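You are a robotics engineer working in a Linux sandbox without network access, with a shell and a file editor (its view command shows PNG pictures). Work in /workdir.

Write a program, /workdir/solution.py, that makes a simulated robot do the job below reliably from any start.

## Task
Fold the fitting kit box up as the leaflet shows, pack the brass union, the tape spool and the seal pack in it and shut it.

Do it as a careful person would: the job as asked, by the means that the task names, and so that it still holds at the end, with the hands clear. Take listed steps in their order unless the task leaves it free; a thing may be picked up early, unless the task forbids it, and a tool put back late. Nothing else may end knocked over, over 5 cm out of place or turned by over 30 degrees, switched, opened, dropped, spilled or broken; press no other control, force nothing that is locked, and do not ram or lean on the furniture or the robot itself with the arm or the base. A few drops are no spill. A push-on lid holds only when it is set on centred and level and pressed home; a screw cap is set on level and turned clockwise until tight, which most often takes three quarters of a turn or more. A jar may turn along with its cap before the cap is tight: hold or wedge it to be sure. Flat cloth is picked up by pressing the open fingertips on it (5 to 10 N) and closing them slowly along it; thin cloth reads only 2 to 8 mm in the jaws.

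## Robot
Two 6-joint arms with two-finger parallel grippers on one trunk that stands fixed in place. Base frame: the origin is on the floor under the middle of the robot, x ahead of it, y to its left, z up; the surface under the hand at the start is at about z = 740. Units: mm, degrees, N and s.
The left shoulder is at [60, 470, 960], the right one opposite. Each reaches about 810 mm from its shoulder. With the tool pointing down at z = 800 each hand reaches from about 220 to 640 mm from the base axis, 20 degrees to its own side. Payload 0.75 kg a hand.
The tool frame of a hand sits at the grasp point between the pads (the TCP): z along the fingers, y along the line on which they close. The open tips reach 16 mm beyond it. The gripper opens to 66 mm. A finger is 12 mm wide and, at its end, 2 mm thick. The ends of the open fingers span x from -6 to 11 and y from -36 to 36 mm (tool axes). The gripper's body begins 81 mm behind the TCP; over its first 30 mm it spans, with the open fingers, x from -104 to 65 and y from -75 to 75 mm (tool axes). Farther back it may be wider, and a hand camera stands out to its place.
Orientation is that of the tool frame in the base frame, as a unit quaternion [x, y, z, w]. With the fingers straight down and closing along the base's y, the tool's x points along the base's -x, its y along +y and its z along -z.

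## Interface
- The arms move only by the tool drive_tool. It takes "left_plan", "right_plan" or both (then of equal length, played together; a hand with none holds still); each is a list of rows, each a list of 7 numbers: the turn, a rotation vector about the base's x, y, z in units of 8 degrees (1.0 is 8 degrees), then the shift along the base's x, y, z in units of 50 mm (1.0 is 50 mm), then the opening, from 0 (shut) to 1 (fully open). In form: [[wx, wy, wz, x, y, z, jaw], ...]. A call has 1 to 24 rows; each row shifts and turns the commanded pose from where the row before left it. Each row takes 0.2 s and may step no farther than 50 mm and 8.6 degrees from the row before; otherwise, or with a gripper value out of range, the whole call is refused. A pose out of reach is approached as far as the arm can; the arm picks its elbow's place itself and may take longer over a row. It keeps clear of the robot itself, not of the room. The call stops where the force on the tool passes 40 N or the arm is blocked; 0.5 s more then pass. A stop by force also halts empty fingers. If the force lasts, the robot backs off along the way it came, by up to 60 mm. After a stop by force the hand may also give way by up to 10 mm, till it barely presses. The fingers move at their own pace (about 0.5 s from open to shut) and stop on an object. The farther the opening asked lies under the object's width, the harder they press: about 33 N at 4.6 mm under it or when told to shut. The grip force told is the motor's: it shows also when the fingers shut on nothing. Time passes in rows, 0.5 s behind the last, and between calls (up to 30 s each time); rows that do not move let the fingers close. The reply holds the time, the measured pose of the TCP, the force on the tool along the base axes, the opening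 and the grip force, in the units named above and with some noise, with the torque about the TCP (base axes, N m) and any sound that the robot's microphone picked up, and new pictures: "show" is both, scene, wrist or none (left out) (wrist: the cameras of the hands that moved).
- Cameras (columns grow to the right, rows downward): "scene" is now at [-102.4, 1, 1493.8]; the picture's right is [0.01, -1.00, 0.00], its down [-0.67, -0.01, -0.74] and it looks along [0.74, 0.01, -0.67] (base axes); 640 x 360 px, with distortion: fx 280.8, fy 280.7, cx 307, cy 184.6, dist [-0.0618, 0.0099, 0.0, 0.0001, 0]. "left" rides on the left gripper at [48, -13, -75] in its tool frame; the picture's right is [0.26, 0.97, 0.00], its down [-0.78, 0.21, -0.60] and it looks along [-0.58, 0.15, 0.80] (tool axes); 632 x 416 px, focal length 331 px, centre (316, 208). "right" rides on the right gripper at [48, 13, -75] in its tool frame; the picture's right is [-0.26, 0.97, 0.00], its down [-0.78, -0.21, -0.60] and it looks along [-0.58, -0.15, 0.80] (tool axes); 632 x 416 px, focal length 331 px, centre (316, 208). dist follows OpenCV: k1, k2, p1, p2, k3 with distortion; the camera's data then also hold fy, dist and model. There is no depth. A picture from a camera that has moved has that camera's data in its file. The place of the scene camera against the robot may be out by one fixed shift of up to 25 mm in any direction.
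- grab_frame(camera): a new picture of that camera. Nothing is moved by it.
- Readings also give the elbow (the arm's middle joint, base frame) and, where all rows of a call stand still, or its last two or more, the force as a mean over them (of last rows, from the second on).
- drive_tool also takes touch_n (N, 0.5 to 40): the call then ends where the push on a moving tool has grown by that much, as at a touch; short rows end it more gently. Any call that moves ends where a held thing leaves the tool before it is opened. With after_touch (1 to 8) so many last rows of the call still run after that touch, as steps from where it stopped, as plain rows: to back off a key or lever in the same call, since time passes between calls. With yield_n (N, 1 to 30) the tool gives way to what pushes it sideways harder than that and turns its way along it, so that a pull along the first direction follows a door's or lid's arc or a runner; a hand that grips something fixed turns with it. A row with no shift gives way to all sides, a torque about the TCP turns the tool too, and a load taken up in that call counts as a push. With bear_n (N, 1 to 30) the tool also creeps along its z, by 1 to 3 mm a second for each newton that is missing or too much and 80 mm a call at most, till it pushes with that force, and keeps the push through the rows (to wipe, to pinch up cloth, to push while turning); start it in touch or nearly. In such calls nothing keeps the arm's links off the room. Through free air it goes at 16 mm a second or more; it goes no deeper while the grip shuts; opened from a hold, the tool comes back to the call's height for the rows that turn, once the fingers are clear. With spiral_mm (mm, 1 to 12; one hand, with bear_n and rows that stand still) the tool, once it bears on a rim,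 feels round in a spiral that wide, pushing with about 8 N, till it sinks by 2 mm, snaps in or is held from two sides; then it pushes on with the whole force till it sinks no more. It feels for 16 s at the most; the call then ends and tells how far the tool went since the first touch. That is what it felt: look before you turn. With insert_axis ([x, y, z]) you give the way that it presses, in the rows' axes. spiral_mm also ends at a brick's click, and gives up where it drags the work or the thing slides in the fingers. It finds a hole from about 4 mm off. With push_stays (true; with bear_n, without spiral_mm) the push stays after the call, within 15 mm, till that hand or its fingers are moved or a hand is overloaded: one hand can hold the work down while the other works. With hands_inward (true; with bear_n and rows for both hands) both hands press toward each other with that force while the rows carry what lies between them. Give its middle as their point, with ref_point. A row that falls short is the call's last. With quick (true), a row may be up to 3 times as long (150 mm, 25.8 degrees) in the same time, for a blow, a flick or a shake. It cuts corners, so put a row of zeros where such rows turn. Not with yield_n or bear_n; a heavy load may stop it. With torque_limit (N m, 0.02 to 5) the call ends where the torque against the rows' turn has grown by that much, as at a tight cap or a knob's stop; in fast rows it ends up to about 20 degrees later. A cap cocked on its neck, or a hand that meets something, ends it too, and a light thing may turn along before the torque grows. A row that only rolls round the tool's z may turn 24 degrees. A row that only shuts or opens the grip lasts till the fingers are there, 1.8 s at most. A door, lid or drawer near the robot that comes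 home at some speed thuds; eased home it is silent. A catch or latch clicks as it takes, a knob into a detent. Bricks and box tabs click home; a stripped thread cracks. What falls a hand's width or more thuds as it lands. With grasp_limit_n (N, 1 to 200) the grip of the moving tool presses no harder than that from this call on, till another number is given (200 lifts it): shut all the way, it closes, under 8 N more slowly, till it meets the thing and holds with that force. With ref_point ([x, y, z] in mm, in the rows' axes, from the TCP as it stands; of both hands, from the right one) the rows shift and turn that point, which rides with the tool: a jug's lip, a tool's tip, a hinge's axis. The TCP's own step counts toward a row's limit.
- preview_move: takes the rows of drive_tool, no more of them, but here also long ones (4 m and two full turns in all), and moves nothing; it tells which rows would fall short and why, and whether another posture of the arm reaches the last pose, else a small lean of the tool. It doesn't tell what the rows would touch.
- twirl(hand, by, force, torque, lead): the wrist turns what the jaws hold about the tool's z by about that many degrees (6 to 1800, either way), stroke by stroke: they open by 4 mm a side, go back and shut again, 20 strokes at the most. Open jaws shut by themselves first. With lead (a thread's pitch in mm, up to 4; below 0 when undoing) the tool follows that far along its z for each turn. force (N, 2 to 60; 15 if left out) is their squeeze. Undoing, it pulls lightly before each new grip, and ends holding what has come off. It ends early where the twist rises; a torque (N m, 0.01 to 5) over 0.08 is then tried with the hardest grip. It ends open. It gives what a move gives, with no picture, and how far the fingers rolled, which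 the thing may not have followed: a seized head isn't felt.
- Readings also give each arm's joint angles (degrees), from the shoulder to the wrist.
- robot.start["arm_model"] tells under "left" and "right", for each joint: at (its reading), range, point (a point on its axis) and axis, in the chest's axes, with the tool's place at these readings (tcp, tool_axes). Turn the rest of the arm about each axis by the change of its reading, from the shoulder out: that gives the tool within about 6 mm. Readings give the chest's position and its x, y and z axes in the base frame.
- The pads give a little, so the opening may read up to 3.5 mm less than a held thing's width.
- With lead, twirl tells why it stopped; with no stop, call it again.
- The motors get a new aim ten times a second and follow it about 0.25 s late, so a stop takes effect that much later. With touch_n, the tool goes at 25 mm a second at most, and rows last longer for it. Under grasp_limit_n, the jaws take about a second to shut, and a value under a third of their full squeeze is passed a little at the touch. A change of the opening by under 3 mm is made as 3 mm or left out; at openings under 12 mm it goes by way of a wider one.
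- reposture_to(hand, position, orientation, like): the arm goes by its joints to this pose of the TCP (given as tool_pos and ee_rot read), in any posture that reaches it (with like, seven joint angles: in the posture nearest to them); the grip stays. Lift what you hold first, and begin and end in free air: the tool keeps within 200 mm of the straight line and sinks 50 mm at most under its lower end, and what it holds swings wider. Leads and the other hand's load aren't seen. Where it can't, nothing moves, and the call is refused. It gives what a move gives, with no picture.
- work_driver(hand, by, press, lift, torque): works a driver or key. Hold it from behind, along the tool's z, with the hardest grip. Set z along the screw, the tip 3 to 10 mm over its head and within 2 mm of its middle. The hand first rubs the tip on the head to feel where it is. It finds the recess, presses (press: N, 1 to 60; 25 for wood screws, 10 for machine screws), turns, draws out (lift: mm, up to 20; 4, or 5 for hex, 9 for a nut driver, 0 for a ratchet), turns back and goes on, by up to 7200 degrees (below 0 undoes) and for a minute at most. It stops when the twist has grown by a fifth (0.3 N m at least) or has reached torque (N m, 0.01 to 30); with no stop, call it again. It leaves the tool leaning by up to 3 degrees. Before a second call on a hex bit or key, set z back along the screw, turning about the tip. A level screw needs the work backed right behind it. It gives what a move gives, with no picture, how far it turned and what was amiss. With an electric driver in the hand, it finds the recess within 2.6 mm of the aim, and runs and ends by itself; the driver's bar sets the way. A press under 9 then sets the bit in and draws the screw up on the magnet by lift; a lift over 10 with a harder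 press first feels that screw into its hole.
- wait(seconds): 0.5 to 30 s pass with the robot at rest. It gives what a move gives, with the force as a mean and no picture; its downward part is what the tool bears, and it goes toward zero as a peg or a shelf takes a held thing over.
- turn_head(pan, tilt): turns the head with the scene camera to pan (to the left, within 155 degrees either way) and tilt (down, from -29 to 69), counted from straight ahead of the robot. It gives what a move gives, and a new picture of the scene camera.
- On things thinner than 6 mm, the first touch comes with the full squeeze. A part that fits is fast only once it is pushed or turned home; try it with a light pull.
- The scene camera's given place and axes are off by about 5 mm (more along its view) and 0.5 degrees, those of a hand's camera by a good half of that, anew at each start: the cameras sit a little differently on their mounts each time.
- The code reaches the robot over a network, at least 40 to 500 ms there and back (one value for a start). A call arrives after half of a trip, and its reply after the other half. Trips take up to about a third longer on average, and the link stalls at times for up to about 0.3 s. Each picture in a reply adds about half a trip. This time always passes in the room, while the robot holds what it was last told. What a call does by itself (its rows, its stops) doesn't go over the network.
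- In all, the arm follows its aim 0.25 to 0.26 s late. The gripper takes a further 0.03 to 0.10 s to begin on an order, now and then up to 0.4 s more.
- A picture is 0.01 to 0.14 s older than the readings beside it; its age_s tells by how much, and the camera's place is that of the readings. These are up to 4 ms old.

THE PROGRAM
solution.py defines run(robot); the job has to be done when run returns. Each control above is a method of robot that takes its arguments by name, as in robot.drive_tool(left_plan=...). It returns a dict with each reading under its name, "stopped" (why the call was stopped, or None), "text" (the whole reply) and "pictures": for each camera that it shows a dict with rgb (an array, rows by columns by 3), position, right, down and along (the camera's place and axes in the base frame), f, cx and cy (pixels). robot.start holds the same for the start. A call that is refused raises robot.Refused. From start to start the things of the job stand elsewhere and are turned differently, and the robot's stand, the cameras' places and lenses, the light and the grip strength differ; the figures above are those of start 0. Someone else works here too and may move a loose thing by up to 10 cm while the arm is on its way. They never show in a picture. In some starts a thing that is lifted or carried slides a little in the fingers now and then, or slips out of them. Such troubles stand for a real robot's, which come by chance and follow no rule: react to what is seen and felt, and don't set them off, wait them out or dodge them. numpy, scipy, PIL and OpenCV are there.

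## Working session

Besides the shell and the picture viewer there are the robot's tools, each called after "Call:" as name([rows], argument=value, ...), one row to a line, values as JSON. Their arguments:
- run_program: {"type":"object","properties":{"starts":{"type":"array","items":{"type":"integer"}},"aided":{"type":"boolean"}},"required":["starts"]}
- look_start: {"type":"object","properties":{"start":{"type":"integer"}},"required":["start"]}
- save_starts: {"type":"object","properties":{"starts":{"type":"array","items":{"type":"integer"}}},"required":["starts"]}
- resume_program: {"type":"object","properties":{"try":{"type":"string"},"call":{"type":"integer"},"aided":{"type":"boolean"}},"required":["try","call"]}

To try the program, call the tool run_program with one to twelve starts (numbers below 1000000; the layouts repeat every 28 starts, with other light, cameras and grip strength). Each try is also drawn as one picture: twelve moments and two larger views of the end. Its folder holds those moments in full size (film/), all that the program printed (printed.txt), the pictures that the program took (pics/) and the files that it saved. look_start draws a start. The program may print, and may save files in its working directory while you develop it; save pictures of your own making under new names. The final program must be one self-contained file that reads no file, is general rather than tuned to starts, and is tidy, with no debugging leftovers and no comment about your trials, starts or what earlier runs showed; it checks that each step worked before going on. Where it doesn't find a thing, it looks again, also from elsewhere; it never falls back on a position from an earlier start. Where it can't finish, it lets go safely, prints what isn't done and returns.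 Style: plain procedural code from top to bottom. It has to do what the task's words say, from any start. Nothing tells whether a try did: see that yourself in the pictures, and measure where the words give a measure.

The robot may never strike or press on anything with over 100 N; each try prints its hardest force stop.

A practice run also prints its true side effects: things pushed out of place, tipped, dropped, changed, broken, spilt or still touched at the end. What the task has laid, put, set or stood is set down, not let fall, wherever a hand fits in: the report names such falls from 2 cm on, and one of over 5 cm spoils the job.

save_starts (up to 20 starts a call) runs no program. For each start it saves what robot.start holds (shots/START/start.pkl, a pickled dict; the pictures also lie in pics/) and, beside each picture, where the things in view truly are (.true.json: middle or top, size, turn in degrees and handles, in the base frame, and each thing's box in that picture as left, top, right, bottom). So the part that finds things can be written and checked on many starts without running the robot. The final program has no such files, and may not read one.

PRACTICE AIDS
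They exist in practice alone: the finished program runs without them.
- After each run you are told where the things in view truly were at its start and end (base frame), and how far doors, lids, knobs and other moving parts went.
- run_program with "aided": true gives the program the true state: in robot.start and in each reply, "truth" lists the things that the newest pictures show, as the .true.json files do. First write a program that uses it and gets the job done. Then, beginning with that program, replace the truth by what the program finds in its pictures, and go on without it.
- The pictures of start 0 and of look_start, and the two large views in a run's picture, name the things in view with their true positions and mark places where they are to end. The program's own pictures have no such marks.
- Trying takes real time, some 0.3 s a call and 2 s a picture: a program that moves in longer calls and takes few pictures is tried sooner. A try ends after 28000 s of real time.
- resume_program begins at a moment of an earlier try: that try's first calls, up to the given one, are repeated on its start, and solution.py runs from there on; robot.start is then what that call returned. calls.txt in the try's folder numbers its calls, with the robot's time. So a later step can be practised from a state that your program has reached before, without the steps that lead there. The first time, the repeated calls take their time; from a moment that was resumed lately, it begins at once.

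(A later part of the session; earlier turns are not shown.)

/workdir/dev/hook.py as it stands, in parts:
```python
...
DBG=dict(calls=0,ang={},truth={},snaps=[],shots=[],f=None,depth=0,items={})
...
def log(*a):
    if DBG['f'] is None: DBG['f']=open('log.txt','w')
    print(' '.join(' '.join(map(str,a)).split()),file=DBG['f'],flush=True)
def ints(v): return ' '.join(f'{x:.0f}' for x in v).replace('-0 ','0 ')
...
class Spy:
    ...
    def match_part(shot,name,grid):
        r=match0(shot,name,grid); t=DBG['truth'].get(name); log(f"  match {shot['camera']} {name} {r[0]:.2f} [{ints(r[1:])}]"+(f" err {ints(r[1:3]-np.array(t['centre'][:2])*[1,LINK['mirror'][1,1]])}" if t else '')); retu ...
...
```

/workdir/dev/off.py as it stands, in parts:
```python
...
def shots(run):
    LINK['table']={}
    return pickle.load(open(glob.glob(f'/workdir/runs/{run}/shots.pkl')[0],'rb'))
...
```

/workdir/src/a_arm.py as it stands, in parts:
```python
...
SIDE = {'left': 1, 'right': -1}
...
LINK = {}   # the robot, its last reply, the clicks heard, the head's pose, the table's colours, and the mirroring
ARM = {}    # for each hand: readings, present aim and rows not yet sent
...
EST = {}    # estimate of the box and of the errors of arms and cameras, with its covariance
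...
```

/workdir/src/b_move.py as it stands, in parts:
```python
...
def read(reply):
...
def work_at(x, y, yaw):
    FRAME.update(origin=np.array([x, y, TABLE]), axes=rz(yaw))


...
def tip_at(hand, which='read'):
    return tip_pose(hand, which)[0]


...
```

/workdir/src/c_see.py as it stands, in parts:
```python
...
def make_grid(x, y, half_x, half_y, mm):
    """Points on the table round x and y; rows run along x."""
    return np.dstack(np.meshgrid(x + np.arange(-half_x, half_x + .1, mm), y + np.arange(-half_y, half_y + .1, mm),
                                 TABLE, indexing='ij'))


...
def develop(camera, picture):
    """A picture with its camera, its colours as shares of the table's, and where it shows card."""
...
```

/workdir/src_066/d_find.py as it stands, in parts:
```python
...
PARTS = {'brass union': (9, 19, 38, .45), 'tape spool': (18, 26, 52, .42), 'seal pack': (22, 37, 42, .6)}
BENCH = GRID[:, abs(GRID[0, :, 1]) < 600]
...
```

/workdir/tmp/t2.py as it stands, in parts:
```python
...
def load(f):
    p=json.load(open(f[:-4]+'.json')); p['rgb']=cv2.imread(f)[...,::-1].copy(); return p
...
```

```bash
cd /workdir && cat src/f_fold.py
```

```text
# ---------------------------------------------------------------- folding

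PRESS = 14  # with which one hand holds the box down


def hover(poses):
    """Bring hands to poses over the box (place, axes, jaw), and look at it again, also with the open hands' cameras."""
    for hand, pose in poses.items():
        swing(hand, *pose)
    go(1)
    if look('scene', *[hand for hand, pose in poses.items() if pose[2] == 1]) > 15:
        raise RuntimeError('the box has moved')


def press_on(hand, place, force=PRESS):
    """From above, set the shut fingertips on the card and press."""
    line(hand, np.add(place, 10 * Z), tip=lowest_tip(tip_pose(hand, 'aim')[1]), mm=25)
    line(hand, np.array(place), force=-2 * Z, mm=3)
    line(hand, force=-force * Z, rows=3)


def push(hand, place, force, **how):
    """One hand pushes while the other, which holds the box down, braces it."""
    line(hand, None if place is None else np.array(place, float), force=force, **how)
    rows = len(ARM[hand]['rows']) - len(ARM[OTHER[hand]]['rows'])
    line(OTHER[hand], force=force * [-.6, -.6, 0] - PRESS * Z, rows=max(rows, 1))


def is_at(goal, mm=10, degrees=4):
    miss = EST['state'][POSE] - goal
    return np.linalg.norm(miss[:2]) < mm and abs(miss[2]) < degrees


def drag_blank(goal):
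    """Slide the blank to a pose with a hand pressed on each of its ends, pulling as hard as its friction asks."""
    if is_at(goal):
        return
    spots = {'left': np.array([0, -115 if angle('front') < 5 else -25, 3.0]), 'right': np.array([0, 215, 3.0])}
    leaning, pull = {}, {hand: 6 for hand in SIDE}
    for hand in SIDE:
        outward, lean = lean_for(hand, FRAME['origin'] + FRAME['axes'] @ spots[hand])
        leaning[hand] = tool(outward, lean + 8, 0)
    hover({hand: (spots[hand] + 90 * Z, FRAME['axes'].T @ leaning[hand], 0) for hand in SIDE})
    for hand in SIDE:
        press_on(hand, spots[hand], 9)
    go()
    for _ in range(9):
        start, spots = EST['state'][POSE].copy(), {hand: tip_at(hand) * [1, 1, 0] + 3 * Z for hand in SIDE}
        steps = max(abs(goal - start) / [10, 10, 2.5])
        stage, way = start + (goal - start) * min(6 / steps, 1), {}
        for pose in np.linspace(start, stage, int(min(steps, 6)) + 3)[1:]:
            work_at(*pose)
            for hand in SIDE:
                shift = (spots[hand] - tip_at(hand, 'aim')) * [1, 1, 0]
                way[hand] = shift / (np.linalg.norm(shift) + .2)
                line(hand, spots[hand], FRAME['axes'].T @ leaning[hand], force=pull[hand] * way[hand] - 9 * Z, mm=99, deg=99)
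        for hand in SIDE:
            line(hand, rows=2)
            line(hand, force=-9 * Z, rows=2)
        go()
        for hand in SIDE:
            pull[hand] = np.clip(pull[hand] + .2 * (spots[hand] - tip_at(hand)) @ way[hand], 3, 11)
        EST['state'][POSE] = stage
        look('scene', moved=15)
        for hand in SIDE:
            line(hand, tip_at(hand) * [1, 1, 0] + 3 * Z)
        if is_at(goal, 6, 2):
            break
    withdraw(*SIDE)
    look('scene')
    if not is_at(goal, 15, 6):
        raise RuntimeError('the blank does not slide into place')


def lift_edge(hinge, out, length, force, top):
    """Press the left hand's outer finger against the edge of a flat panel and bend the panel up a little by friction.

    Returns whether there is table in front of that edge.
    """
    edge = hinge + out * length
    line('left', edge + 7 * out + 10 * Z, tip=lowest_tip(tip_pose('left', 'aim')[1], out), mm=20)
    line('left', edge + 6 * out, force=-4 * Z, mm=3)
    go(2)
    level = tip_at('left')[2]
    if level < -4:
        return False
    hinge, edge = hinge + level * Z, edge + level * Z
    push('left', edge - out, -5 * out - 2 * Z, mm=4)
    push('left', None, -force * out - Z, rows=3)
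    for bend in range(4, top + 30, 4):
        c, s = cos_sin(bend)
        push('left', hinge + length * (c * out + s * Z), -force * out + min(bend, 12) / 4 * Z, mm=20)
        if bend >= top:
            go()
            if tip_at('left')[2] - level > length * cos_sin(top - 2)[1]:
                break
    push('left', tip_at('left') + out * (10 + length * (1 - c)), 0 * Z, rows=2)
    go()
    return True


def fold_side(name, pose):
    """Stand up a side wall with the blank at the pose.  Card springs back, so it is bent far over and held there."""
    m = name[1]
    out, holder = m * X, np.array([-50 * m, 35, 3])
    drag_blank(pose)
    hover({'left': ((107 * m, -20, 80), ry(5 * m) @ tool(90, 20 - 5 * m, 180), 1),
           'right': (holder + 90 * Z, tool(-90, 27, 180), 0)})
    press_on('right', holder)
    go()
    if angle(name) < 10:
        if not lift_edge(np.array([81.5 * m, -20, 0]), out, 51, 14, 28):
            pose[0] += 25
            raise RuntimeError('the blank lies too near the edge of the table')
        expect(name, 12, 8)
        look('left', 'scene')
    line('left', np.array([140 * m, -20, 8]), tip=lowest_tip(tip_pose('left', 'aim')[1], out), mm=10)
    line('left', np.array([139 * m, -20, 1]), mm=4)
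    push('left', (131 * m, -20, 1), -5 * out, mm=4)
    for bend, force in ((20, 10), (32, 10), (45, 8), (60, 6), (75, 5), (90, 4.5)):
        c, s = cos_sin(bend)
        push('left', (m * (83 + 51 * c), -20, 51 * s - np.interp(bend, [20, 90], [8, 13])), -force * out, mm=6)
    for bend, force in ((105, 4.5), (120, 4.5), (135, 4.5), (150, 12 - m)):
        c, s = cos_sin(bend)
        push('left', (m * (81.5 + 38 * c + 1.5 * s), -20, 1.5 + 38 * s - 1.5 * c), force * (c * Z - s * out), mm=6, rows=3)
    go()
    wait(8)
    push('left', (112 * m, -20, 45), 0 * Z, mm=10)
    line('left', np.array([100 * m, -50, 100]))
    withdraw(*SIDE)
    expect(name, 90)
    for e in (-1, 1):
        expect(('ear', m, e), -24, 10)
    look('scene', moved=8, hinges=[name])
    return angle(name) > 62


def fold_ear(name):
    """Grip an ear of a side wall from above and turn it in."""
    _, m, e = name
    hand = 'left' if e < 0 else 'right'
    hinge, holder = np.array([81.5 * m, 78.1 * e, 0]), np.array([0, -110 * e, 3])

    def grip(bend, roll):
        return hinge + rz(m * e * bend) @ [0, 39 * e, 31], rz(m * e * bend) @ tool(90 * e, 0, roll)

    def in_range(first, roll):
        joints = [solve(hand, *grip(bend, roll)) for bend in np.linspace(first, 154, 9)]
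        return all(q is not None and abs(q[5]) < 169 for q in joints) and abs(np.diff(joints, axis=0)).max() < 90

    drag_blank(HOME)
    ways = [(first, roll) for first in range(-25, 30, 5) for roll in (0, 180) if in_range(first, roll)]
    first, roll = ways[0] if ways else (0, 0)
    first = max(first, angle(name) - 5)
    place, axes = grip(first, roll)
    hover({hand: (place + 65 * Z, axes, 1), OTHER[hand]: (holder + 110 * Z, tool(90 * e, 20, 180), 0)})
    press_on(OTHER[hand], holder)
    line(hand, place, mm=12)
    go()
    line(hand, jaw=0, rows=3)
    go(1)
    if ARM[hand]['width'] > 1:
        for bend in np.linspace(first, 154, 22)[1:]:
            line(hand, *grip(bend, roll), deg=8.5)
        go()
        wait(9)
        for bend in np.linspace(154, 90, 8)[1:]:
            line(hand, *grip(bend, roll), force=-2 * m * X - Z, deg=10)
        line(hand, rows=2)
        expect(name, 90)
    line(hand, jaw=.35, force=0 * Z, rows=3)
    withdraw(*SIDE)
    look('scene', moved=8, hinges=[name])
    return angle(name) > 75


def across(tilt):
    """Tool axes of the left hand with its jaws across the front wall."""
    return tool(90, tilt, -90)


FRONT_WALLS = ('front', 'top', 'inner')
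INNER_FINGER, OUTER_FINGER = (3.5, 33 * np.sign(across(0)[1, 1]), 16), (3.5, -33 * np.sign(across(0)[1, 1]), 16)


def raise_front():
    """Stand up the front wall and bend its top over."""
    for force in (11, 12, 14):
        if angle('front') < 6:
            lift_edge(np.array([0, -81.5, 0]), -Y, 106.9, force, 44)
            rise('left', 125)
            go(1)
            expect('front', 10, 6)
            expect('top', 4)
            look('left', 'scene')
    line('left', np.array([0, -215, 60]), across(35), jaw=0, tip=INNER_FINGER)
    line('left', np.array([0, -195, 10]), across(50))
    line('left', np.array([0, -170, 10]), mm=15)
    for bend in range(20, 91, 10):
        c, s = cos_sin(bend)
        push('left', (0, -83 - 82 * c, 1.5 + 82 * s), 2.5 * (s * Y + c * Z), mm=20)
    push('left', None, 2.5 * Y, jaw=.85, rows=7)
    for bend in range(10, 91, 10):
        (c, s), arm = cos_sin(bend), np.interp(bend, [0, 40], [33, 40])
        push('left', (0, -81.5 + arm * s - 1.5 * c, 52.5 + arm * c + 1.5 * s), 6 * (c * Y - s * Z),
             axes=across(50 - bend / 9), mm=8)
    go()
    wait(3)
    push('left', (0, -58, 78), 0 * Z, mm=8)
    go()


def roll_inner_wall():
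    """With one finger behind the front wall, the other one turns the inner wall down into the box."""
    for bend in range(0, 91, 10):
        (c, s), tilt = cos_sin(bend), np.interp(bend, [0, 30, 60, 90], [40, 25, 12, 0])
        y = -74.7 + 33 * c + 1.5 * s
        push('left', (0, y - 1, 52.5 - 33 * s + 1.5 * c), -5 * c * Z, axes=across(tilt),
             jaw=(y + 83) / cos_sin(tilt)[0] / 66, mm=6)
        if bend in (0, 30, 60, 90):
            go(1)


def pinch_inner_wall():
    """Pinch both walls low down and rock them, so that the tabs ride over the floor.  Returns whether they lie together."""
    line('left', tip=OUTER_FINGER)
    for _ in range(4):
        push('left', (0, -84, 14), 0 * Z, jaw=min(ARM['left']['width'] + 8, 34) / 66, axes=across(0), rows=3)
        go(1)
        push('left', None, 0 * Z, jaw=max(ARM['left']['width'] - 8, 8) / 66, grip=0, rows=3)
        go(1)
        if ARM['left']['width'] < 10.5:
            break
        rock = .8 * np.degrees(np.arctan((ARM['left']['width'] - 8) / 38))
        push('left', (0, -83, 14), 0 * Z, axes=across(rock), deg=2, grip=0)
        go(1)
    together = 5 < ARM['left']['width'] < 10.5
    push('left', (0, -90, 14), 0 * Z, jaw=.4, axes=across(0), rows=5)
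    go(1)
    return together


def lock_tabs():
    """Slide down the lightly pinched walls, then press on their top, till both tabs have clicked."""
    rise('right', 120)
    line('left', np.array([0, -79, 20]), tip=PAD_END, rows=3)
    line('left', jaw=0, rows=5)
    go(2, grasp_limit_n=14)
    for force in (10, 15, 20, 25, 25, 25):
        line('left', np.array([0, -79, min(tip_at('left')[2] + 3, 18)]), force=-force * Z, rows=2)
        go(1)
        if LINK['clicks'] > 1 or tip_at('left')[2] < 7:
            break
    line('left', np.array([0, -80, tip_at('left')[2] + 2]), force=0 * Z, rows=2)
    line('left', rows=2)
    line('left', jaw=.6, rows=3)
    swing('right', (0, 200, 150), tip_pose('right', 'aim')[1], 0)
    go(1, grasp_limit_n=200)
    rise('left', 85)
    go(1)
    for name in FRONT_WALLS:
        expect(name, 90, 1)
    look('scene', moved=8)
    swing('left', (0, -77, 80), tool(90, 0, 180), 0)
    for x in (0, 45, -45):
        line('left', np.array([x, -77, 70]), force=0 * Z, rows=3)
        line('left', np.array([x, -77, 55]), mm=5)
        line('left', force=-20 * Z, rows=5)
        go(2)
        if LINK['clicks'] > 1:
            break
        rise('left', 70)


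def fold_front():
    holder = np.array([0, 38, 3])
    drag_blank(HOME)
    hover({'left': ((0, -165, 125), across(10), 1),
           'right': (holder + 110 * Z, tool(-90, 27, 180), 0)})
    press_on('right', holder)
    go()
    raise_front()
    roll_inner_wall()
    if pinch_inner_wall():
        lock_tabs()
    withdraw(*SIDE)
    for name in FRONT_WALLS:
        expect(name, 90, 1)
    look('scene', moved=8, hinges=() if LINK['clicks'] else FRONT_WALLS)
    return LINK['clicks'] > 0


def lid_axes(bend):
    """Along and across a panel that is bent up by this much about an axis along x."""
    c, s = cos_sin(bend)
    return np.array([0, c, s]), np.array([0, -s, c])


def axes_from(z, x):
    return np.array([x, np.cross(z, x), z]).T


BACK_HINGE = np.array([0, 81.5, 1.5])


def tip_tray(pitch, **how):
    """The left hand, which grips the front wall, tips the box about its front edge."""
    line('left', [0, -83, min(pitch, 4)] + rx(pitch) @ [0, 5, 12], rx(pitch) @ across(0), **how)


def hold_tray():
    """Grip the front wall with the left hand, slide the box to where both hands reach it and press it on the table."""
    if not 5 < ARM['left']['width'] < 11:
        hover({'left': ((0, -78, 85), across(0), 1)})
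        line('left', jaw=.45)
        tip_tray(0, mm=15)
        line('left', jaw=0, rows=3)
        go(1)
        if not 5 < ARM['left']['width'] < 11:
            raise RuntimeError('the hand has missed the front wall')
    if not is_at(HOME, 8, 2.5):
        place, axes = tip_pose('left')
        line('left', force=0 * Z, rows=2)
        work_at(*HOME)
        line('left', place + 2 * Z, axes, mm=8, deg=2)
        go(2)
        EST['state'][POSE] = HOME
        look('scene', moved=8)
        line('left', *tip_pose('left'))
    line('left', force=-PRESS * Z, rows=2)
    go()


def release_tray():
    line('left', force=0 * Z, rows=2)
    line('left', rows=2)
    line('left', jaw=.45, rows=3)
    withdraw(*SIDE, height=230)
    park(*SIDE)


def raise_back():
    """Tip the box so that the right hand gets under the lid, then set it down and push the lid upright."""
    def under(pitch, bend):
        along, inward = lid_axes(bend)
        return -83 * Y + rx(pitch) @ (BACK_HINGE + 150 * along - 2 * inward + 83 * Y)

    hold_tray()
    swing('right', (0, 330, 260), tool(-90, 60, 90), 0)
    line('right', np.array([0, 370, 170]), tool(-90, 80, 90))
    go()
    for pitch in range(5, 41, 5):
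        tip_tray(pitch, force=0 * Z)
    go()
    line('right', under(40, -9))
    go()
    for pitch in range(35, -1, -5):
        tip_tray(pitch)
        line('right', under(pitch, np.interp(pitch, [0, 40], [65, -9])), mm=99)
    line('left', force=-PRESS * Z, rows=2)
    go()
    for bend in (73, 80, 86, 90):
        line('right', under(0, bend), force=1.5 * lid_axes(bend)[1])
    go()
    wait(8)
    for bend in (75, 60, 45, 30):
        line('right', under(0, bend), force=0 * Z)
    line('right', under(0, 30) + [0, 130, 30])
    line('right', np.array([0, 360, 200]), tool(-90, 55, 90), jaw=1)
    go()
    expect('back', 38)
    expect('lid', 6, 4)
    look('scene', moved=5, hinges=['back'])
    return angle('back') > 30


def lid_slope():
    """The angle under which the middle of the lid is seen from the back wall's hinge."""
    return angle('back') + .7 * angle('lid')


def fold_wing(name):
    """Grip a wing from the lid's end and bend it over."""
    m, (c, s) = name[1], cos_sin(15)

    def grip(bend, slope, depth=166):
        along, inward = lid_axes(slope)
        out = m * X * cos_sin(bend)[0] + inward * cos_sin(bend)[1]
        return BACK_HINGE + 77 * m * X + depth * along + 32 * out, axes_from(-c * along - s * out, c * out - s * along)

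    hold_tray()
    first, raised = (0, 60) if m > 0 else (20, 50)
    hover({'right': (grip(0, lid_slope() + 2, 275)[0], grip(first, lid_slope() + 2)[1], 1)})
    slope = lid_slope() + 2
    line('right', grip(angle(name), slope)[0], mm=25)
    line('right', jaw=0, rows=3)
    go(1)
    gripped = ARM['right']['width'] > 1
    if gripped:
        for bend in np.linspace(max(first, angle(name)), 135, 18)[1:]:
            line('right', *grip(bend, np.interp(bend, [0, 60], [slope, raised])), deg=8.5)
        go()
        wait(8)
        for t in np.linspace(0, 1, 7)[1:]:
            line('right', *grip(135 - 54 * t, raised + (slope - raised) * t), deg=10)
        expect(name, 78, 6)
    line('right', jaw=.4, rows=3)
    line('right', tip_at('right', 'aim') + 110 * lid_axes(slope)[0], mm=25)
    go()
    expect('lid', 0, 2)
    look('scene', hinges=[name])
    return gripped and angle(name) > 55


def crease_wing(name):
    """Pinch wing and lid together from both sides of their crease, so that the wing stays turned in."""
    m, (c, s) = name[1], cos_sin(15)

    def pinch(bend, slope, depth=163, back=0):
        (along, inward), (half_c, half_s) = lid_axes(slope), cos_sin(bend / 2)
        middle = half_c * inward - half_s * m * X
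        return (BACK_HINGE + 77 * m * X + depth * along + middle * (31 * half_s - 1.5 * half_c - back),
                axes_from(s * middle - c * along, -c * middle - s * along), (62 * half_c + 3 * half_s) / 66)

    hold_tray()
    hover({'right': (*pinch(78, lid_slope(), 270, 8)[:2], 1)})
    slope = lid_slope()
    line('right', *pinch(78, slope, 163, 8)[:2], tip=(-1.5, 0, 16), mm=25)
    line('right', *pinch(78, slope), rows=2)
    line('right', *pinch(83, 62), mm=15)
    for bend in np.linspace(83, 165, 10)[1:]:
        line('right', *pinch(bend, 62), rows=2)
    go(1)
    pinched = ARM['right']['width'] > 4
    wait(8)
    for bend in np.linspace(165, 85, 6)[1:]:
        line('right', *pinch(bend, 62))
    line('right', *pinch(85, slope, 163, 8)[:2], jaw=1)
    line('right', pinch(85, slope, 270, 8)[0], mm=25)
    go()
    expect(name, 94)
    return pinched


def fold_flap():
    def grip(bend, slope, reach=22):
        out = lid_axes(slope + bend)[0]
        return BACK_HINGE + 204 * lid_axes(slope)[0] + reach * out, axes_from(-out, X)

    hold_tray()
    hover({'right': (*grip(angle('flap'), lid_slope(), 75), 1)})
    slope, first = lid_slope(), angle('flap')
    line('right', *grip(first, slope), mm=25)
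    line('right', jaw=0, rows=3)
    go(1)
    gripped, last = ARM['right']['width'] > 1, first
    if gripped:
        for bend in np.linspace(first, 108, 16)[1:]:
            line('right', *grip(bend, slope), deg=8.5)
        go()
        wait(9)
        for last in np.linspace(108, 65, 7)[1:]:
            line('right', *grip(last, slope), deg=8.5)
        expect('flap', 62, 6)
    line('right', jaw=.4, rows=3)
    line('right', *grip(last, slope, 75), mm=25)
    go()
    return gripped
```

```bash
cd /workdir && cat src/g_shut.py src/h_run.py; cat dev/off.py; cat tmp/q7.py tmp/q9.py tmp/q10.py; cat dev/build.py; ls runs | tail -40
```

```text
# ---------------------------------------------------------------- packing and shutting

SLOTS = np.array([(30, -28), (-32, -28), (30, 36), (-32, 36)])  # clear of the wings and the flap


def lies_well(name, found):
    """Whether the part lies in the box with room for the wings and the flap round it."""
    x, y = on_box(found)
    reach = np.full(2, PARTS[name][1]) if name != 'seal pack' else abs(rz(found[2] - EST['state'][2])[:2, :2]) @ [31, 21]
    return abs(x) + reach[0] < 71 and y - reach[1] > -64 and y + reach[1] < 80


def pack(name, slots):
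    """Set the part down in a free slot of the box, unless it is seen to lie there.  Returns whether it was."""
    look('scene')
    found = find_part(name)
    if name in slots and lies_well(name, found):
        return True
    hand = hand_for(found)
    if lean_for(hand, found)[1] > 10 and not in_tray(found):
        move_aside(name)
        return False
    others = [on_box(other) for other in other_parts(name)] + [slots[other] for other in slots if other != name]
    near = from_base(*shoulder(hand))[:2]
    ranked = sorted(SLOTS, key=lambda slot: np.linalg.norm(slot - near) / 100
                    - min([52] + [np.linalg.norm(slot - other) for other in others]))
    height = pick(name, found)
    look('scene')
    axes, over = tool(90 * SIDE[hand], 0, 0), height + (75 if hand == 'left' else 200)
    rise(hand, over)
    if not in_tray(found):
        line(hand, np.r_[ranked[0][0], -150 if hand == 'left' else 220, over], axes)
    for slot in ranked:
        for _ in range(2):
            line(hand, np.r_[slot, height + 75], axes)
            go(2)
            if look('scene') < 10:
                break
        if put_down(hand, np.r_[slot, height + 3] + (tip_at(hand, 'aim') - tip_at(hand)) * [1, 1, 0]):
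            slots[name] = slot
            rise(hand, 100 if hand == 'left' else 200)
            park(hand)
            return False
    raise RuntimeError(f'there is no room for the {name}')


def behind_lid(tilt):
    return tool(-90, tilt, 90)


def on_lid(back, bend, reach):
    """A point on the outside of the lid, and the direction in which to push there."""
    along, inward = lid_axes(back + bend)
    return BACK_HINGE + 51 * lid_axes(back)[0] + reach * along - 1.5 * inward, inward


def straddle(bend, force, brace, back=90, rows=1):
    """One finger of the right hand pushes the lid down, the other one keeps the back wall up."""
    (place, inward), lean = on_lid(90, bend, 57), rx(back - 90)
    tilt = np.degrees(np.arccos((83 - place[1]) / 66)) + 90 - back
    place = BACK_HINGE + lean @ (place - BACK_HINGE) - 66 * np.radians(max(tilt - 80, 0)) * Y
    line('right', place, behind_lid(min(tilt, 80)), jaw=1, force=lean @ (force * inward - brace * Y),
         mm=99, deg=99, rows=rows)


def is_shut():
    look('scene', moved=8)
    look('scene', moved=2, hinges=['back', 'lid', 'flap'])
    return angle('back') + angle('lid') > 170 and angle('flap') > 40


def lower_lid():
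    """Stand up the back wall and bend the lid till the wings are in the box, while the left hand braces the front."""
    slope, first = lid_slope(), 50
    line('right', tip=(3.5, -33 * np.sign(behind_lid(0)[1, 1]), 16))
    if angle('lid') < 15:
        line('right', on_lid(slope - 14, 0, 134)[0] + 60 * Y, behind_lid(78))
        line('right', on_lid(slope - 8, 0, 134)[0])
        go()
        for back in np.linspace(slope, 90, 7):
            place, inward = on_lid(back, 0, np.interp(back, [slope, 90], [134, 100]))
            line('right', place, force=1.5 * inward, mm=20)
        first = 66
    else:
        line('right', np.array([0, 175, 102]), behind_lid(80), jaw=1)
    line('left', force=1.5 * Y, rows=6)
    go()
    straddle(45, 1.5, 0, first, rows=8)
    go(1)
    for back in range(first + 2, 91, 2):
        straddle(45, 4.5, 0, back, rows=2)
        line('left', force=4 * Y, rows=2)
    go(1)
    straddle(62, 3.5, 0, rows=8)
    line('left', force=2 * Y, rows=8)
    go(1)


def shut_lid():
    brace, flap = tool(90, 50, 180), 48
    if angle('lid') > 30 and is_shut():
        return True
    if angle('lid') < 15 and not is_at(HOME, 25, 8):
        hold_tray()
        release_tray()
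    hover({'left': ((0, -120, 110), brace, 1), 'right': ((0, 350, 220), behind_lid(60), 0)})
    line('left', np.array([0, -100, 44]))
    line('left', np.array([0, -85, 42]), force=.5 * Y, mm=5)
    go()
    lower_lid()

    def on_flap(bend, flap, off=0):
        along, inward = lid_axes(90 + bend + flap)
        crease = on_lid(90, bend, 153)[0] + 1.5 * lid_axes(90 + bend)[1]
        return crease + 26 * along - inward * (1.5 + off + 5 * abs(brace[:, 0] @ inward)), inward

    line('left', np.array([0, -125, 60]), force=0 * Y)
    line('left', np.array([0, -120, 125]))
    line('left', on_flap(62, flap, 10)[0])
    straddle(62, 3, 0)
    go(1)
    for t in np.linspace(0, 1, 11):
        (place, inward), force = on_flap(62 + 6 * t, flap + (108 - flap) * t), min(2.5 * t, 1) * 6
        line('left', place, force=force * inward, mm=99)
        straddle(62 + 6 * t, 3 * (1 - t), force * inward[1])
    go(1)
    for t in np.linspace(0, 1, 6)[1:]:
        place, inward = on_flap(68 + 11 * t, 108 - 8 * t)
        line('left', place, force=6 * inward - Z, mm=99)
        straddle(68 + 11 * t, 3 * t, 6 * inward[1])
    go(1)
    for bend in (76, 79, 82):
        straddle(bend, 8, 5)
    go(1)
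    line('left', force=0 * Y, rows=2)
    straddle(82, 8, 0)
    line('left', np.array([0, -110, 75]))
    line('left', np.array([0, -170, 130]))
    go(1)
    for name in ('back', 'lid', 'flap'):
        expect(name, 90)
    for bend in (85, 88, 90):
        straddle(bend, 7, 0)
    go(2)
    wait(4)
    straddle(90, 0, 0)
    line('right', tip_at('right', 'aim') + [0, 20, 20])
    withdraw(*SIDE)
    return is_shut()


# ---------------------------------------------------------------- the job

def until_done(step, *arguments, hinges=(), tries=4):
    """Repeat a step till it says that it has worked.  After a mishap, let go and see what shape the box is in."""
    trouble = 'it did not come out right'
    for _ in range(tries):
        try:
            if step(*arguments):
                return
        except RuntimeError as error:
            trouble = str(error)
            let_go()
            look('scene', moved=15, hinges=hinges)
    raise RuntimeError(trouble)


def get_ready(robot):
    reply = robot.start
    for mirrored in (False, True):
        start_estimate()
        connect(robot, reply, mirrored)
        note_mounts(robot.start)
        park(*SIDE)
        find_blank()
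        reply = LINK['reply']
        if abs(EST['state'][2] - 180) <= 90:
            break
    for hand in SIDE:
        calibrate(hand)
    look('scene')


def clear_the_way():
    for name in PARTS:
        until_done(move_aside, name, tries=6)
    look('scene')


def fold_sides():
    for m, pose in ((1, first_pose()), (-1, HOME.copy())):
        until_done(fold_side, ('side', m), pose, hinges=[('side', m)])


def fold_ears():
    for e in (-1, 1):
        for m in (1, -1):
            until_done(fold_ear, ('ear', m, e), hinges=[('ear', m, e)])


def fold_front_wall():
    LINK['clicks'] = 0
    until_done(fold_front, hinges=FRONT_WALLS, tries=6)


def fold_lid():
    until_done(raise_back, hinges=['back'])
    for m in (1, -1):
        until_done(fold_wing, ('wing', m), hinges=['back', ('wing', m)])
        until_done(crease_wing, ('wing', m), hinges=['back'])
    until_done(fold_flap, hinges=['back', 'flap'])
    release_tray()


def pack_parts():
    slots = {}
    for name in [*PARTS, *PARTS]:
        until_done(pack, name, slots, tries=7)


def shut_box():
    until_done(shut_lid, hinges=['back', 'lid'], tries=3)


def run(robot):
    stages = [('clearing room for the blank', clear_the_way), ('folding the sides up', fold_sides),
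              ('folding the ears in', fold_ears), ('folding and locking the front wall', fold_front_wall),
              ('folding the back wall, the wings and the flap', fold_lid), ('packing the parts', pack_parts),
              ('shutting the lid', shut_box)]
    try:
        get_ready(robot)
        while stages:
            stages[0][1]()
            stages.pop(0)
        print('The box is folded, packed and shut.')
    except (RuntimeError, robot.Refused) as error:
        print(f'Stopped, because {error}.  Not done: {"; ".join(what for what, _ in stages)}.')
        with contextlib.suppress(RuntimeError, robot.Refused):
            let_go()
"""offline helpers"""
import pickle,json,sys,time,glob
exec(''.join(open(f).read() for f in sorted(glob.glob('/workdir/src/*.py'))))
exec(open('/workdir/dev/hook.py').read().split('run0=')[0])
def shots(run):
    LINK['table']={}
    return pickle.load(open(glob.glob(f'/workdir/runs/{run}/shots.pkl')[0],'rb'))
def restore(s):
    e,a,m=pickle.loads(s['est']); EST.update(e); ARM.update(a); LINK['mirror']=m; DBG['truth']=s['truth']; work_at(*EST['state'][:3])
    return develop(s['camera'],dict(s['picture'],rgb=cv2.imdecode(s['picture']['rgb'],1)))
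def overlay(shot,scale=1):
    im=(shot['rgb']*110).clip(0,255).astype('u1')[...,::-1].copy(); im[shot['clear']==0]//=2; im=cv2.resize(im,None,fx=scale,fy=scale)
    for u in card_edges(shot,EST['state'])[0](EST['state']): cv2.circle(im,tuple(np.int32(((u+.5)*scale-.5)*16)),16,(0,0,255),-1,shift=4)
    return im
def montage(ims,n,name='tmp/a.png'):
    h=max(i.shape[0] for i in ims); w=max(i.shape[1] for i in ims); ims=[np.pad(i,((0,h-i.shape[0]),(0,w-i.shape[1]),(0,0))) for i in ims]
    ims+=[ims[0]*0]*(-len(ims)%n); cv2.imwrite(name,np.vstack([np.hstack(ims[i:i+n]) for i in range(0,len(ims),n)]))
exec(open('dev/off.py').read())
import os
DBG['f']=open('/dev/null','w')
rows=[]
for n in map(int,sys.argv[1:]):
    st=pickle.load(open(f'shots/{n}/start.pkl','rb')); T={x['name']:x for x in (lambda j:j if isinstance(j,list) else j.get('things',j))(json.load(open(f'shots/{n}/pics/000_scene.true.json')))}
    start_estimate(); connect(None,st,False); note_mounts(st)
    shot=develop('scene',st['pictures']['scene']); fits={}
    for first in (90,270):
        start_estimate(); search_box(shot, range(first, first + 180, 4)); sh=fit(shot); fits[sh]=dict(EST)
    EST.update(fits[max(fits)]); b=T['fitting kit box']
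    r=dict(n=n,best=max(fits),worst=min(fits),err=np.linalg.norm(EST['state'][:2]-b['centre'][:2]),yaw=abs(wrap(EST['state'][2]-b['yaw'])))
    for name in PARTS:
        m=match_part(shot,name,BENCH); r[name[:4]]=m[0] if name in T else np.nan; r[name[:4]+'e']=np.linalg.norm(np.array(m[1:3])-T[name]['centre'][:2]) if name in T else np.nan
    for c in ('scene','left','right'):
        p=st['pictures'][c]; s=develop(c,p); t=LINK['table'][c]; r[c[0]+'RB']=t[0]/t[2]; r[c[0]+'GB']=t[1]/np.sqrt(t[0]*t[2]); r[c[0]+'lum']=t.mean()
        g=p['rgb'].astype('f4').mean(2); r[c[0]+'noise']=np.median(abs(cv2.Laplacian(g,-1)))
        r[c[0]+'sharp']=np.percentile(np.hypot(*np.gradient(g)),99.7)/np.percentile(np.hypot(*np.gradient(cv2.GaussianBlur(g,(0,0),2))),99.7)
        r[c[0]+'sat']=((p['rgb'][...,0]>253)&(s['card']>0)).sum()/max((s['card']>0).sum(),1)
    rows.append(r)
pickle.dump(rows,open(f'tmp/rows{sys.argv[1]}.pkl','wb'))
exec(open('dev/off.py').read())
DBG['f']=open('/dev/null','w'); ims=[]
for run,call in (('072_start2052',329),('072_start2037',None),('072_start1008',None)):
    S=shots(run); restore(S[0])
    s=[s for s in S if s['camera']=='scene' and (s['call']==call if call else s['truth'].get('tape spool',{}).get('centre',[0,999])[1]<90 and s['truth'].get('seal pack',{}).get('centre',[0,999])[1]>-90 and s['truth']['seal pack']['centre'][2]<760)][0]
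    shot=restore(s); raw=cv2.imdecode(s['picture']['rgb'],1)[...,::-1]; m=colour_maps(shot)
    u=project(shot,*camera_pose(shot,EST['state']),np.r_[EST['state'][:2],750]).astype(int)
    cut=lambda im:cv2.resize(im[u[1]-45:u[1]+35,u[0]-45:u[0]+45],None,fx=5,fy=5,interpolation=cv2.INTER_NEAREST)
    ims+=[cut(raw),cut((np.dstack([m['blue'],m['white'],m['brass']])*255).astype('u1'))]
    t=np.array(s['truth']['tape spool']['centre'],float); print(run,LINK['table']['scene'],match_part(shot,'tape spool',make_grid(*t[:2],15,15,3) if 0 else make_grid(*t[:2],60,60,3)))
    for r in (0,10,18,25):
        print(r,[sample(shot['rgb'][...,c],project(shot,*camera_pose(shot,EST['state']),t+[0,0,9]+r*np.array([[np.cos(a),np.sin(a),0] for a in np.arange(0,6.28,.3)]))).mean().round(2) for c in range(3)])
montage(ims,2)
exec(open('dev/off.py').read())
DBG['f']=open('/dev/null','w')
def probe(name):
    _,m,e=name; hand='left' if e<0 else 'right'; hinge=np.array([81.5*m,78.1*e,0]); ARM[hand]['tip']=np.array(PAD_END,float)
    grip=lambda bend,roll:(hinge + rz(m * e * bend) @ [0, 39 * e, 31], rz(m * e * bend) @ tool(90 * e, 0, roll))
    out=[]
    for roll in (0,180):
        s=''
        for b in (-25,-10,0,20,45,70,90,110,130,154):
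            q=solve(hand,*grip(b,roll)); s+=' '+('--' if q is None else f'{q[5]:.0f}')
        out.append(s)
    return out
S=shots('072_start2008'); restore(S[0]); s=[s for s in S if s['call']==129 or s['call']==128][-1]; restore(s)
print(EST['state'][:3],EST['state'][17:41])
for pose in ((391,13,188),(391,13,184),(385,5,184),(385,5,188)):
    work_at(*pose); print(pose)
    for name in (('ear',-1,1),('ear',-1,-1)): print('  ',name,probe(name))
work_at(*HOME)
for name in (('ear',1,1),('ear',1,-1)): print('  ',name,probe(name))
"""build.py [final | [main.py] [rundir call]]"""
import sys,glob,pickle,base64,os
os.chdir('/workdir'); a=sys.argv[1:]
s=''.join(open(f).read() for f in sorted(glob.glob('src/*.py')))
if a!=['final']:
    if a and a[0].endswith('.py'): s+='\n\n'+open(a.pop(0)).read()
    s+=open('dev/hook.py').read(); state=None
    if a:
        x=[x for x in pickle.load(open(glob.glob(f'runs/{a[0]}*/snaps.pkl')[0],'rb')) if x[0]==int(a[1])][-1]; print('resume at',x[:3]); state=base64.b64encode(pickle.dumps((x[0],x[3])))
    s+=f'STATE={state}\n'
open('solution.py','w').write(s); compile(s,'solution.py','exec')
061_start3
062_start3
063_start3
064_start3
065_start1
065_start12
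065_start13
065_start17
065_start19
065_start2
065_start20
065_start21
065_start22
065_start24
065_start26
065_start27
067_start31
067_start33
067_start34
067_start35
067_start36
067_start37
067_start39
067_start42
067_start44
067_start45
067_start47
067_start53
072_start1007
072_start1008
072_start1018
072_start2001
072_start2008
072_start2015
072_start2031
072_start2036
072_start2037
072_start2048
072_start2052
072_start44
```

```bash
cd /workdir && python3 tmp/q9.py; cat dev/hook.py | head -80; du -sh runs
```

```text
072_start2052 [171.7 176.2 176.8] (0.39113183948458796, np.float64(419.0), np.float64(33.0), 0)
0 [np.float32(0.56), np.float32(0.55), np.float32(0.59)]
10 [np.float32(0.92), np.float32(0.93), np.float32(0.98)]
18 [np.float32(1.42), np.float32(1.41), np.float32(1.4)]
25 [np.float32(1.27), np.float32(1.24), np.float32(1.18)]
072_start2037 [160.3 161.6 165.2] (0.5340799533269581, np.float64(416.0), np.float64(34.0), 0)
0 [np.float32(0.39), np.float32(0.47), np.float32(0.58)]
10 [np.float32(1.06), np.float32(1.08), np.float32(1.11)]
18 [np.float32(1.5), np.float32(1.49), np.float32(1.46)]
25 [np.float32(1.4), np.float32(1.33), np.float32(1.24)]
072_start1008 [89.5 94.1 95.9] (0.6405273234667643, np.float64(417.0), np.float64(41.0), 0)
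0 [np.float32(0.6), np.float32(0.59), np.float32(0.57)]
10 [np.float32(0.93), np.float32(1.0), np.float32(1.09)]
18 [np.float32(1.86), np.float32(1.92), np.float32(1.99)]
25 [np.float32(1.37), np.float32(1.37), np.float32(1.37)]


# ================================================================ DEBUG HOOK
import pickle,base64,sys,time,traceback
np.set_printoptions(linewidth=220,suppress=True,precision=1)
SH={'inner wall':'inner','wall top':'top','front wall':'front','right front ear':('ear',1,-1),'left front ear':('ear',-1,-1),'right back ear':('ear',1,1),'left back ear':('ear',-1,1),'right side':('side',1),'left side':('side',-1),'right lid wing':('wing',1),'left lid wing':('wing',-1),'back wall':'back','lid':'lid','lid flap':'flap'}
DBG=dict(calls=0,ang={},truth={},snaps=[],shots=[],f=None,depth=0,items={})
def short(k): return k if isinstance(k,str) else k[0][0]+''.join('+' if v>0 else '-' for v in k[1:])
def log(*a):
    if DBG['f'] is None: DBG['f']=open('log.txt','w')
    print(' '.join(' '.join(map(str,a)).split()),file=DBG['f'],flush=True)
def ints(v): return ' '.join(f'{x:.0f}' for x in v).replace('-0 ','0 ')
def true_box():
    T=DBG['truth']
    if 'fitting kit box' not in T: return None
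    A=[0j]; B=[complex(*T['fitting kit box']['centre'][:2])]
    for n,p in {'front wall':-81.5j,'back wall':81.5j,'right side':81.5,'left side':-81.5}.items():
        if 'fitting kit box '+n in T: A.append(p); B.append(complex(*T['fitting kit box '+n]['pivot'][:2]))
    A=np.array(A);B=np.array(B); z=((B-B.mean())*np.conj(A-A.mean())).sum()+3000*np.exp(1j*np.radians(T['fitting kit box']['yaw'])); z/=abs(z); c=B.mean()-z*A.mean()
    x=np.array([c.real,c.imag,np.degrees(np.angle(z))%360])
    return x if LINK['mirror'][1,1]>0 else np.array([x[0],-x[1],(180-x[2])%360])
def news():
    s=''; T=DBG['truth']; b=true_box(); mir=LINK['mirror'][1,1]
    if b is not None:
        d=FRAME['axes'].T@(np.r_[b[:2],0]-FRAME['origin']); y=wrap(b[2]-heading(FRAME['axes'][:,0])); t=T['fitting kit box']
        if FRAME['origin'][0] and max(abs(d[0]),abs(d[1]),abs(y),t['tilt'],t['centre'][2]-741.5)>1.6: s+=f" box[{d[0]:.0f} {d[1]:.0f} {y:.0f}]"+(f"t{t['tilt']}" if t['tilt'] else '')
    for n,x in T.items():
        if 'now' in x:
            k=SH[n[16:]]
            if mir<0 and not isinstance(k,str): k=(k[0],-k[1],*k[2:])
            if abs(x['now']-DBG['ang'].get(k,0))>.9: s+=f" {short(k)}={x['now']:.0f}"; DBG['ang'][k]=x['now']
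        if n in PARTS:
            p=np.r_[x['centre'],x['tilt']]*[1,mir,1,1]
            if abs(p-DBG['items'].get(n,0)).max()>2.5: s+=f" {n[:5]}[{ints(p)}]"; DBG['items'][n]=p
    return s
class Spy:
    def __init__(s,robot): s.r=robot; s.start=robot.start; s.Refused=robot.Refused; s.see(robot.start)
    def see(s,r):
        if 'truth' in r: DBG['truth']={x['name']:x for x in r['truth']}
    def __getattr__(s,n):
        def f(**k):
            r=getattr(s.r,n)(**k); DBG['calls']+=1; s.see(r)
            extra=[l for l in r['text'].split('\n') if l.startswith(('heard','sound'))]
            if extra: log('  SOUND',extra)
            if r.get('stopped'): log('  STOP',r['stopped'][11:].replace('the force on the tool passed its limit at','force')[:44])
            return r
        return f
def caller():
    f=sys._getframe(2); return f'{f.f_code.co_name}:{f.f_lineno}'
def wrap_all():
    G=globals(); go0,fit0,wait0,develop0=G['go'],G['fit'],G['wait'],G['develop']
    def go(*a,**k):
        hands=[h for h in SIDE if ARM[h]['rows']]; who=caller()
        try: return go0(*a,**k)
        finally:
            s=f"#{DBG['calls']} {LINK['reply']['time_s']:.0f}s {who}"
            for h in hands: s+=f" {h[0]}[{ints(tip_at(h))}] e[{ints(tip_at(h)-tip_at(h,'aim'))}] g{ARM[h]['width']:.0f}"
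            for h in SIDE:
                F=np.linalg.norm(LINK['reply'][real_name(h)+'_wrist_force'])
                if F>22: s+=f" F{h[0]}{F:.0f}"
            log(s+news())
    def wait(t):
        wait0(t); s=news()
        if s: log(f"#{DBG['calls']} waited"+s)
    def fit(shot,*a):
        r=fit0(shot,*a); b=true_box(); x=EST['state']
        if a: log(f"  fingers {r:.2f}")
        else: log(f"  #{DBG['calls']} fit {shot['camera']} {r:.2f} at {ints(x[:3])}"+('' if b is None else f" err {np.r_[x[:2]-b[:2],wrap(x[2]-b[2])]} "+' '.join(f"{short(k)}{x[i]:.0f}/{DBG['ang'].get(k,0):.0f}" for k,i in HINGE.items() if abs(x[i]-DBG['ang'].get(k,0))>3)))
        return r
    def develop(camera,picture):
        DBG['shots'].append(dict(call=DBG['calls'],camera=camera,est=pickle.dumps((EST,ARM,LINK['mirror'])),truth=DBG['truth'],picture=dict(picture,rgb=cv2.imencode('.png',picture['rgb'])[1])))
        return develop0(camera,picture)
    match0=G['match_part']
    def match_part(shot,name,grid):
        r=match0(shot,name,grid); t=DBG['truth'].get(name); log(f"  match {shot['camera']} {name} {r[0]:.2f} [{ints(r[1:])}]"+(f" err {ints(r[1:3]-np.array(t['centre'][:2])*[1,LINK['mirror'][1,1]])}" if t else '')); return r
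    G.update(match_part=match_part,go=go,fit=fit,wait=wait,develop=develop)
    def traced(n,f):
        def g(*a,**k):
            if DBG['depth']==0 and 'mirror' in LINK: DBG['snaps'].append((DBG['calls'],n,a,pickle.dumps(({q:G[q] for q in KEEP if q in G},{q:v for q,v in LINK.items() if q in ('mirror','clicks','head','table')},DBG['ang']))))
            log(f"== {n}{a} call {DBG['calls']}"); DBG['depth']+=1
6.1G	runs
```

View /workdir/tmp/a.png

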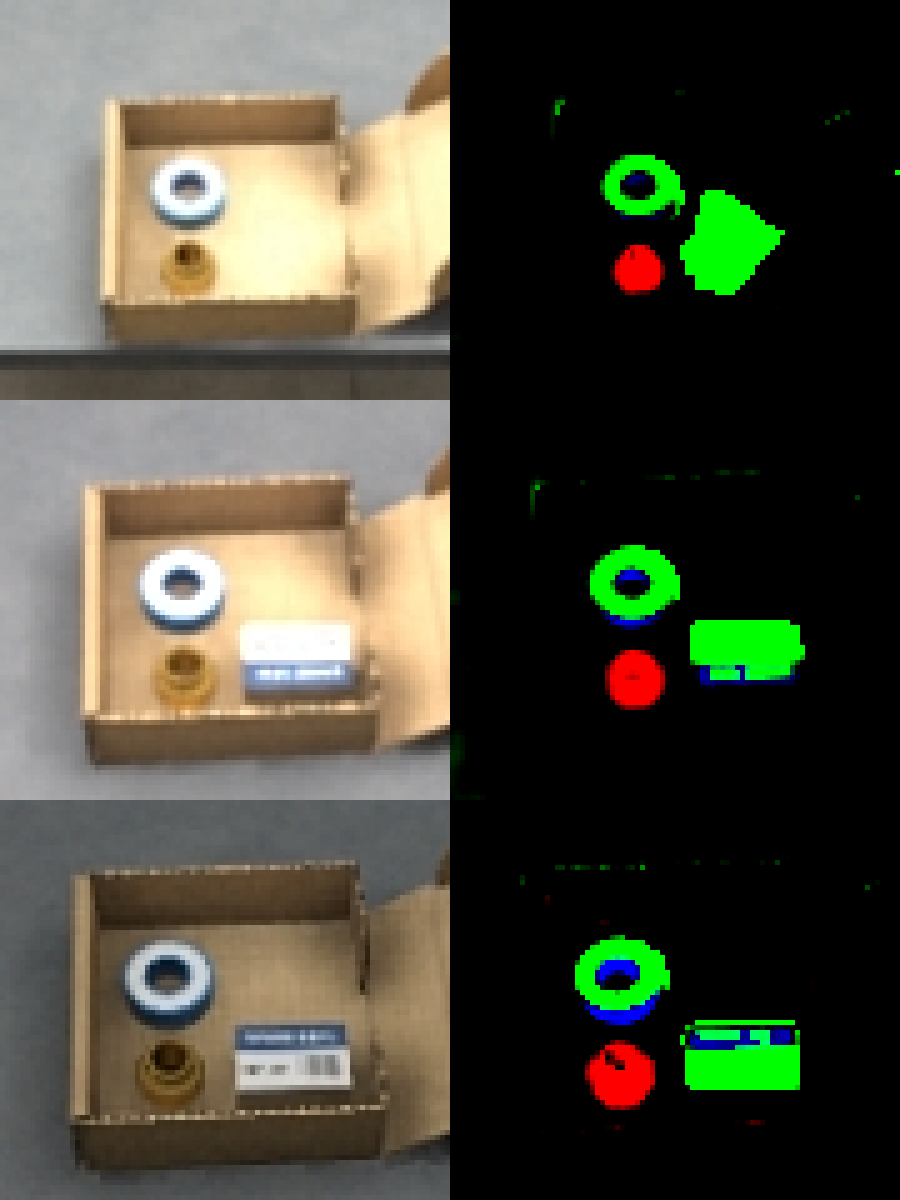

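```bash
cd /workdir && cat > tmp/r1.py <<'EOF'
exec(open('dev/off.py').read())
import os
DBG['f']=open('/dev/null','w')
out=[]
for d in sorted(glob.glob('runs/065_*')+glob.glob('runs/067_*')+glob.glob('runs/072_*')):
    run=d[5:]
    if run in('065_start17','067_start44'): continue
    S=shots(run); snaps=pickle.load(open(d+'/snaps.pkl','rb'))
    packs=[x[0] for x in snaps if x[1]=='pack']; shut=[x[0] for x in snaps if x[1]=='shut_lid']; side=[x[0] for x in snaps if x[1]=='fold_side']; aside=[x[0] for x in snaps if x[1]=='move_aside']
    if not packs: print(run,'no pack'); continue
    first={}
    for s in S: first.setdefault(s['camera'],s)
    sel=[]; seen=set()
    for s in S:
        if not (aside[0]<s['call']<=side[0] or packs[0]<s['call']<=(shut[0] if shut else 1e9)): continue
        e,a,m=pickle.loads(s['est']); EST.update(e); ARM.update(a); LINK['mirror']=m; work_at(0,0,0)
        T={n:np.array(s['truth'][n]['centre'])*[1,m[1,1],1] for n in PARTS if n in s['truth']}
        if s['camera']=='scene':
            if min(abs(tip_at(h)[1]) for h in SIDE)<450: continue
            key=tuple((n,tuple(np.round(p/5))) for n,p in T.items())
            if key in seen: continue
            seen.add(key)
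        else:
            if ARM[s['camera']]['width']<40: continue
        sel.append(dict(s,T=T,tip=tip_at(s['camera']) if s['camera'] in SIDE else None))
    out.append((run,first,sel)); print(run,sum(s['camera']=='scene' for s in sel),sum(s['camera']!='scene' for s in sel))
pickle.dump(out,open('tmp/set.pkl','wb'))
EOF
time python3 tmp/r1.py
```

```text
065_start1 6 14
065_start12 6 18
065_start13 6 14
065_start19 5 14
065_start2 6 16
065_start20 5 12
065_start21 6 16
065_start22 6 14
065_start24 6 18
065_start26 6 16
065_start27 6 16
067_start31 5 15
067_start33 6 18
067_start34 6 14
067_start35 6 14
067_start36 8 16
067_start37 7 20
067_start39 8 20
067_start42 5 12
067_start45 6 18
067_start47 5 14
067_start53 8 20
072_start1007 5 14
072_start1008 6 14
072_start1018 6 16
072_start2001 6 14
072_start2008 5 14
072_start2015 5 18
072_start2031 7 16
072_start2036 5 12
072_start2037 6 16
072_start2048 7 18
072_start2052 10 24
072_start44 5 14
real	0m5.639s
user	0m2.837s
sys	0m2.394s
```

```bash
cd /workdir && cat > tmp/r2.py <<'EOF'
exec(open('dev/off.py').read())
DBG['f']=open('/dev/null','w')
cv2.setNumThreads(1)
variant=sys.argv[1]; names=[n for n in PARTS if n[0] in sys.argv[2]]; mode=sys.argv[3].split(',')
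if variant!='now': exec(open(f'tmp/v_{variant}.py').read())
def maps_of(shot,name,grid):
    got=[]; real=cv2.minMaxLoc
    class C:
        def __getattr__(s,n): return getattr(CV,n)
        def minMaxLoc(s,a): got.append(a); return CV.minMaxLoc(a)
    global cv2
    CV=cv2; cv2=C()
    try: r=match_part(shot,name,grid)
    finally: cv2=CV
    m=np.max(got,0); p=np.log(max(r[0],1e-6))/np.log(max(m.max(),1e-9)) if 0<m.max()<1 else 1
    return m.clip(0)**p
def dev(s,gain):
    e,a,m=pickle.loads(s['est']); EST.update(e); ARM.update(a); LINK['mirror']=m
    rgb=(cv2.imdecode(s['picture']['rgb'],1)*gain).clip(0,255).astype('u1')
    return develop(s['camera'],dict(s['picture'],rgb=rgb))
rows=[]
for k,(run,first,sel) in enumerate(pickle.load(open('tmp/set.pkl','rb'))):
    LINK['table']={}
    for s in first.values(): dev(s,1.)
    base=dict(LINK['table'])
    for md in mode:
        if md!='asis' and k%2 and run<'072': continue
        gains={c:{'asis':1.,'bright':max(185/t.mean(),1),'warm':max(165/t.mean(),1)*np.array([1.1,1,.88])/(t/t.mean()),'cold':max(165/t.mean(),1)*np.array([.9,1,1.1])/(t/t.mean()),'dark':65/t.mean()}[md] for c,t in base.items()}
        LINK['table']={}
        for c,s in first.items(): dev(s,gains[c])
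        for s in sel:
            shot=dev(s,gains[s['camera']]); scene=s['camera']=='scene'
            if scene: grid=BENCH
            else:
                near=[p for p in s['T'].values() if np.linalg.norm(p[:2]-s['tip'][:2])<60]
                if not near: continue
                grid=make_grid(*near[0][:2],130,130,2)
            for n in names:
                M=maps_of(shot,n,grid); t=s['T'].get(n); d=np.linalg.norm(grid[...,:2]-t[:2],axis=2) if t is not None else np.full(M.shape,999.)
                if t is None and scene: continue
                tr=np.nan; err=np.nan
                if t is not None and t[2]<765 and (scene or np.linalg.norm(t[:2]-s['tip'][:2])<60):
                    i=np.where(d<30,M,0).argmax(); tr=M.flat[i]; err=d.flat[i]
                far=np.where(d>(50 if n[0]=='s' else 35),M,0)
                if t is None or t[2]>765: far=far*0
                rows.append((md,'scene' if scene else 'hand',n,tr,far.max(),err,run,s['call'],grid.reshape(-1,3)[far.argmax()][:2]))
for md in mode:
  for c in('scene','hand'):
    for n in names:
        R=[r for r in rows if r[:3]==(md,c,n)]; T=sorted([r for r in R if r[3]==r[3]],key=lambda r:r[3]); F=sorted(R,key=lambda r:-r[4])
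        print(f"{md:6} {c:5} {n[:5]} n{len(T)} true",' '.join(f'{T[i][3]:.2f}' for i in (0,1,2,len(T)//10,len(T)//2)),'false',' '.join(f'{F[i][4]:.2f}' for i in (0,1,2,len(F)//10,len(F)//2)),f'margin {min(r[3]-r[4] for r in T):.2f} err {np.median([r[5] for r in T]):.1f} {max(r[5] for r in T):.0f}',T[0][6][9:],T[0][7],F[0][6][9:],F[0][7],ints(F[0][8]))
EOF
(time python3 tmp/r2.py now bt asis,bright,warm,cold,dark) > tmp/o1 2>&1 & (time python3 tmp/r2.py now s asis,bright,warm) > tmp/o2 2>&1; wait; cat tmp/o1 tmp/o2
```

```text
  File "/workdir/tmp/r2.py", line 11
    global cv2
    ^^^^^^^^^^
SyntaxError: name 'cv2' is used prior to global declaration

real	0m0.049s
user	0m0.044s
sys	0m0.004s
  File "/workdir/tmp/r2.py", line 11
    global cv2
    ^^^^^^^^^^
SyntaxError: name 'cv2' is used prior to global declaration

real	0m0.061s
user	0m0.041s
sys	0m0.004s
```

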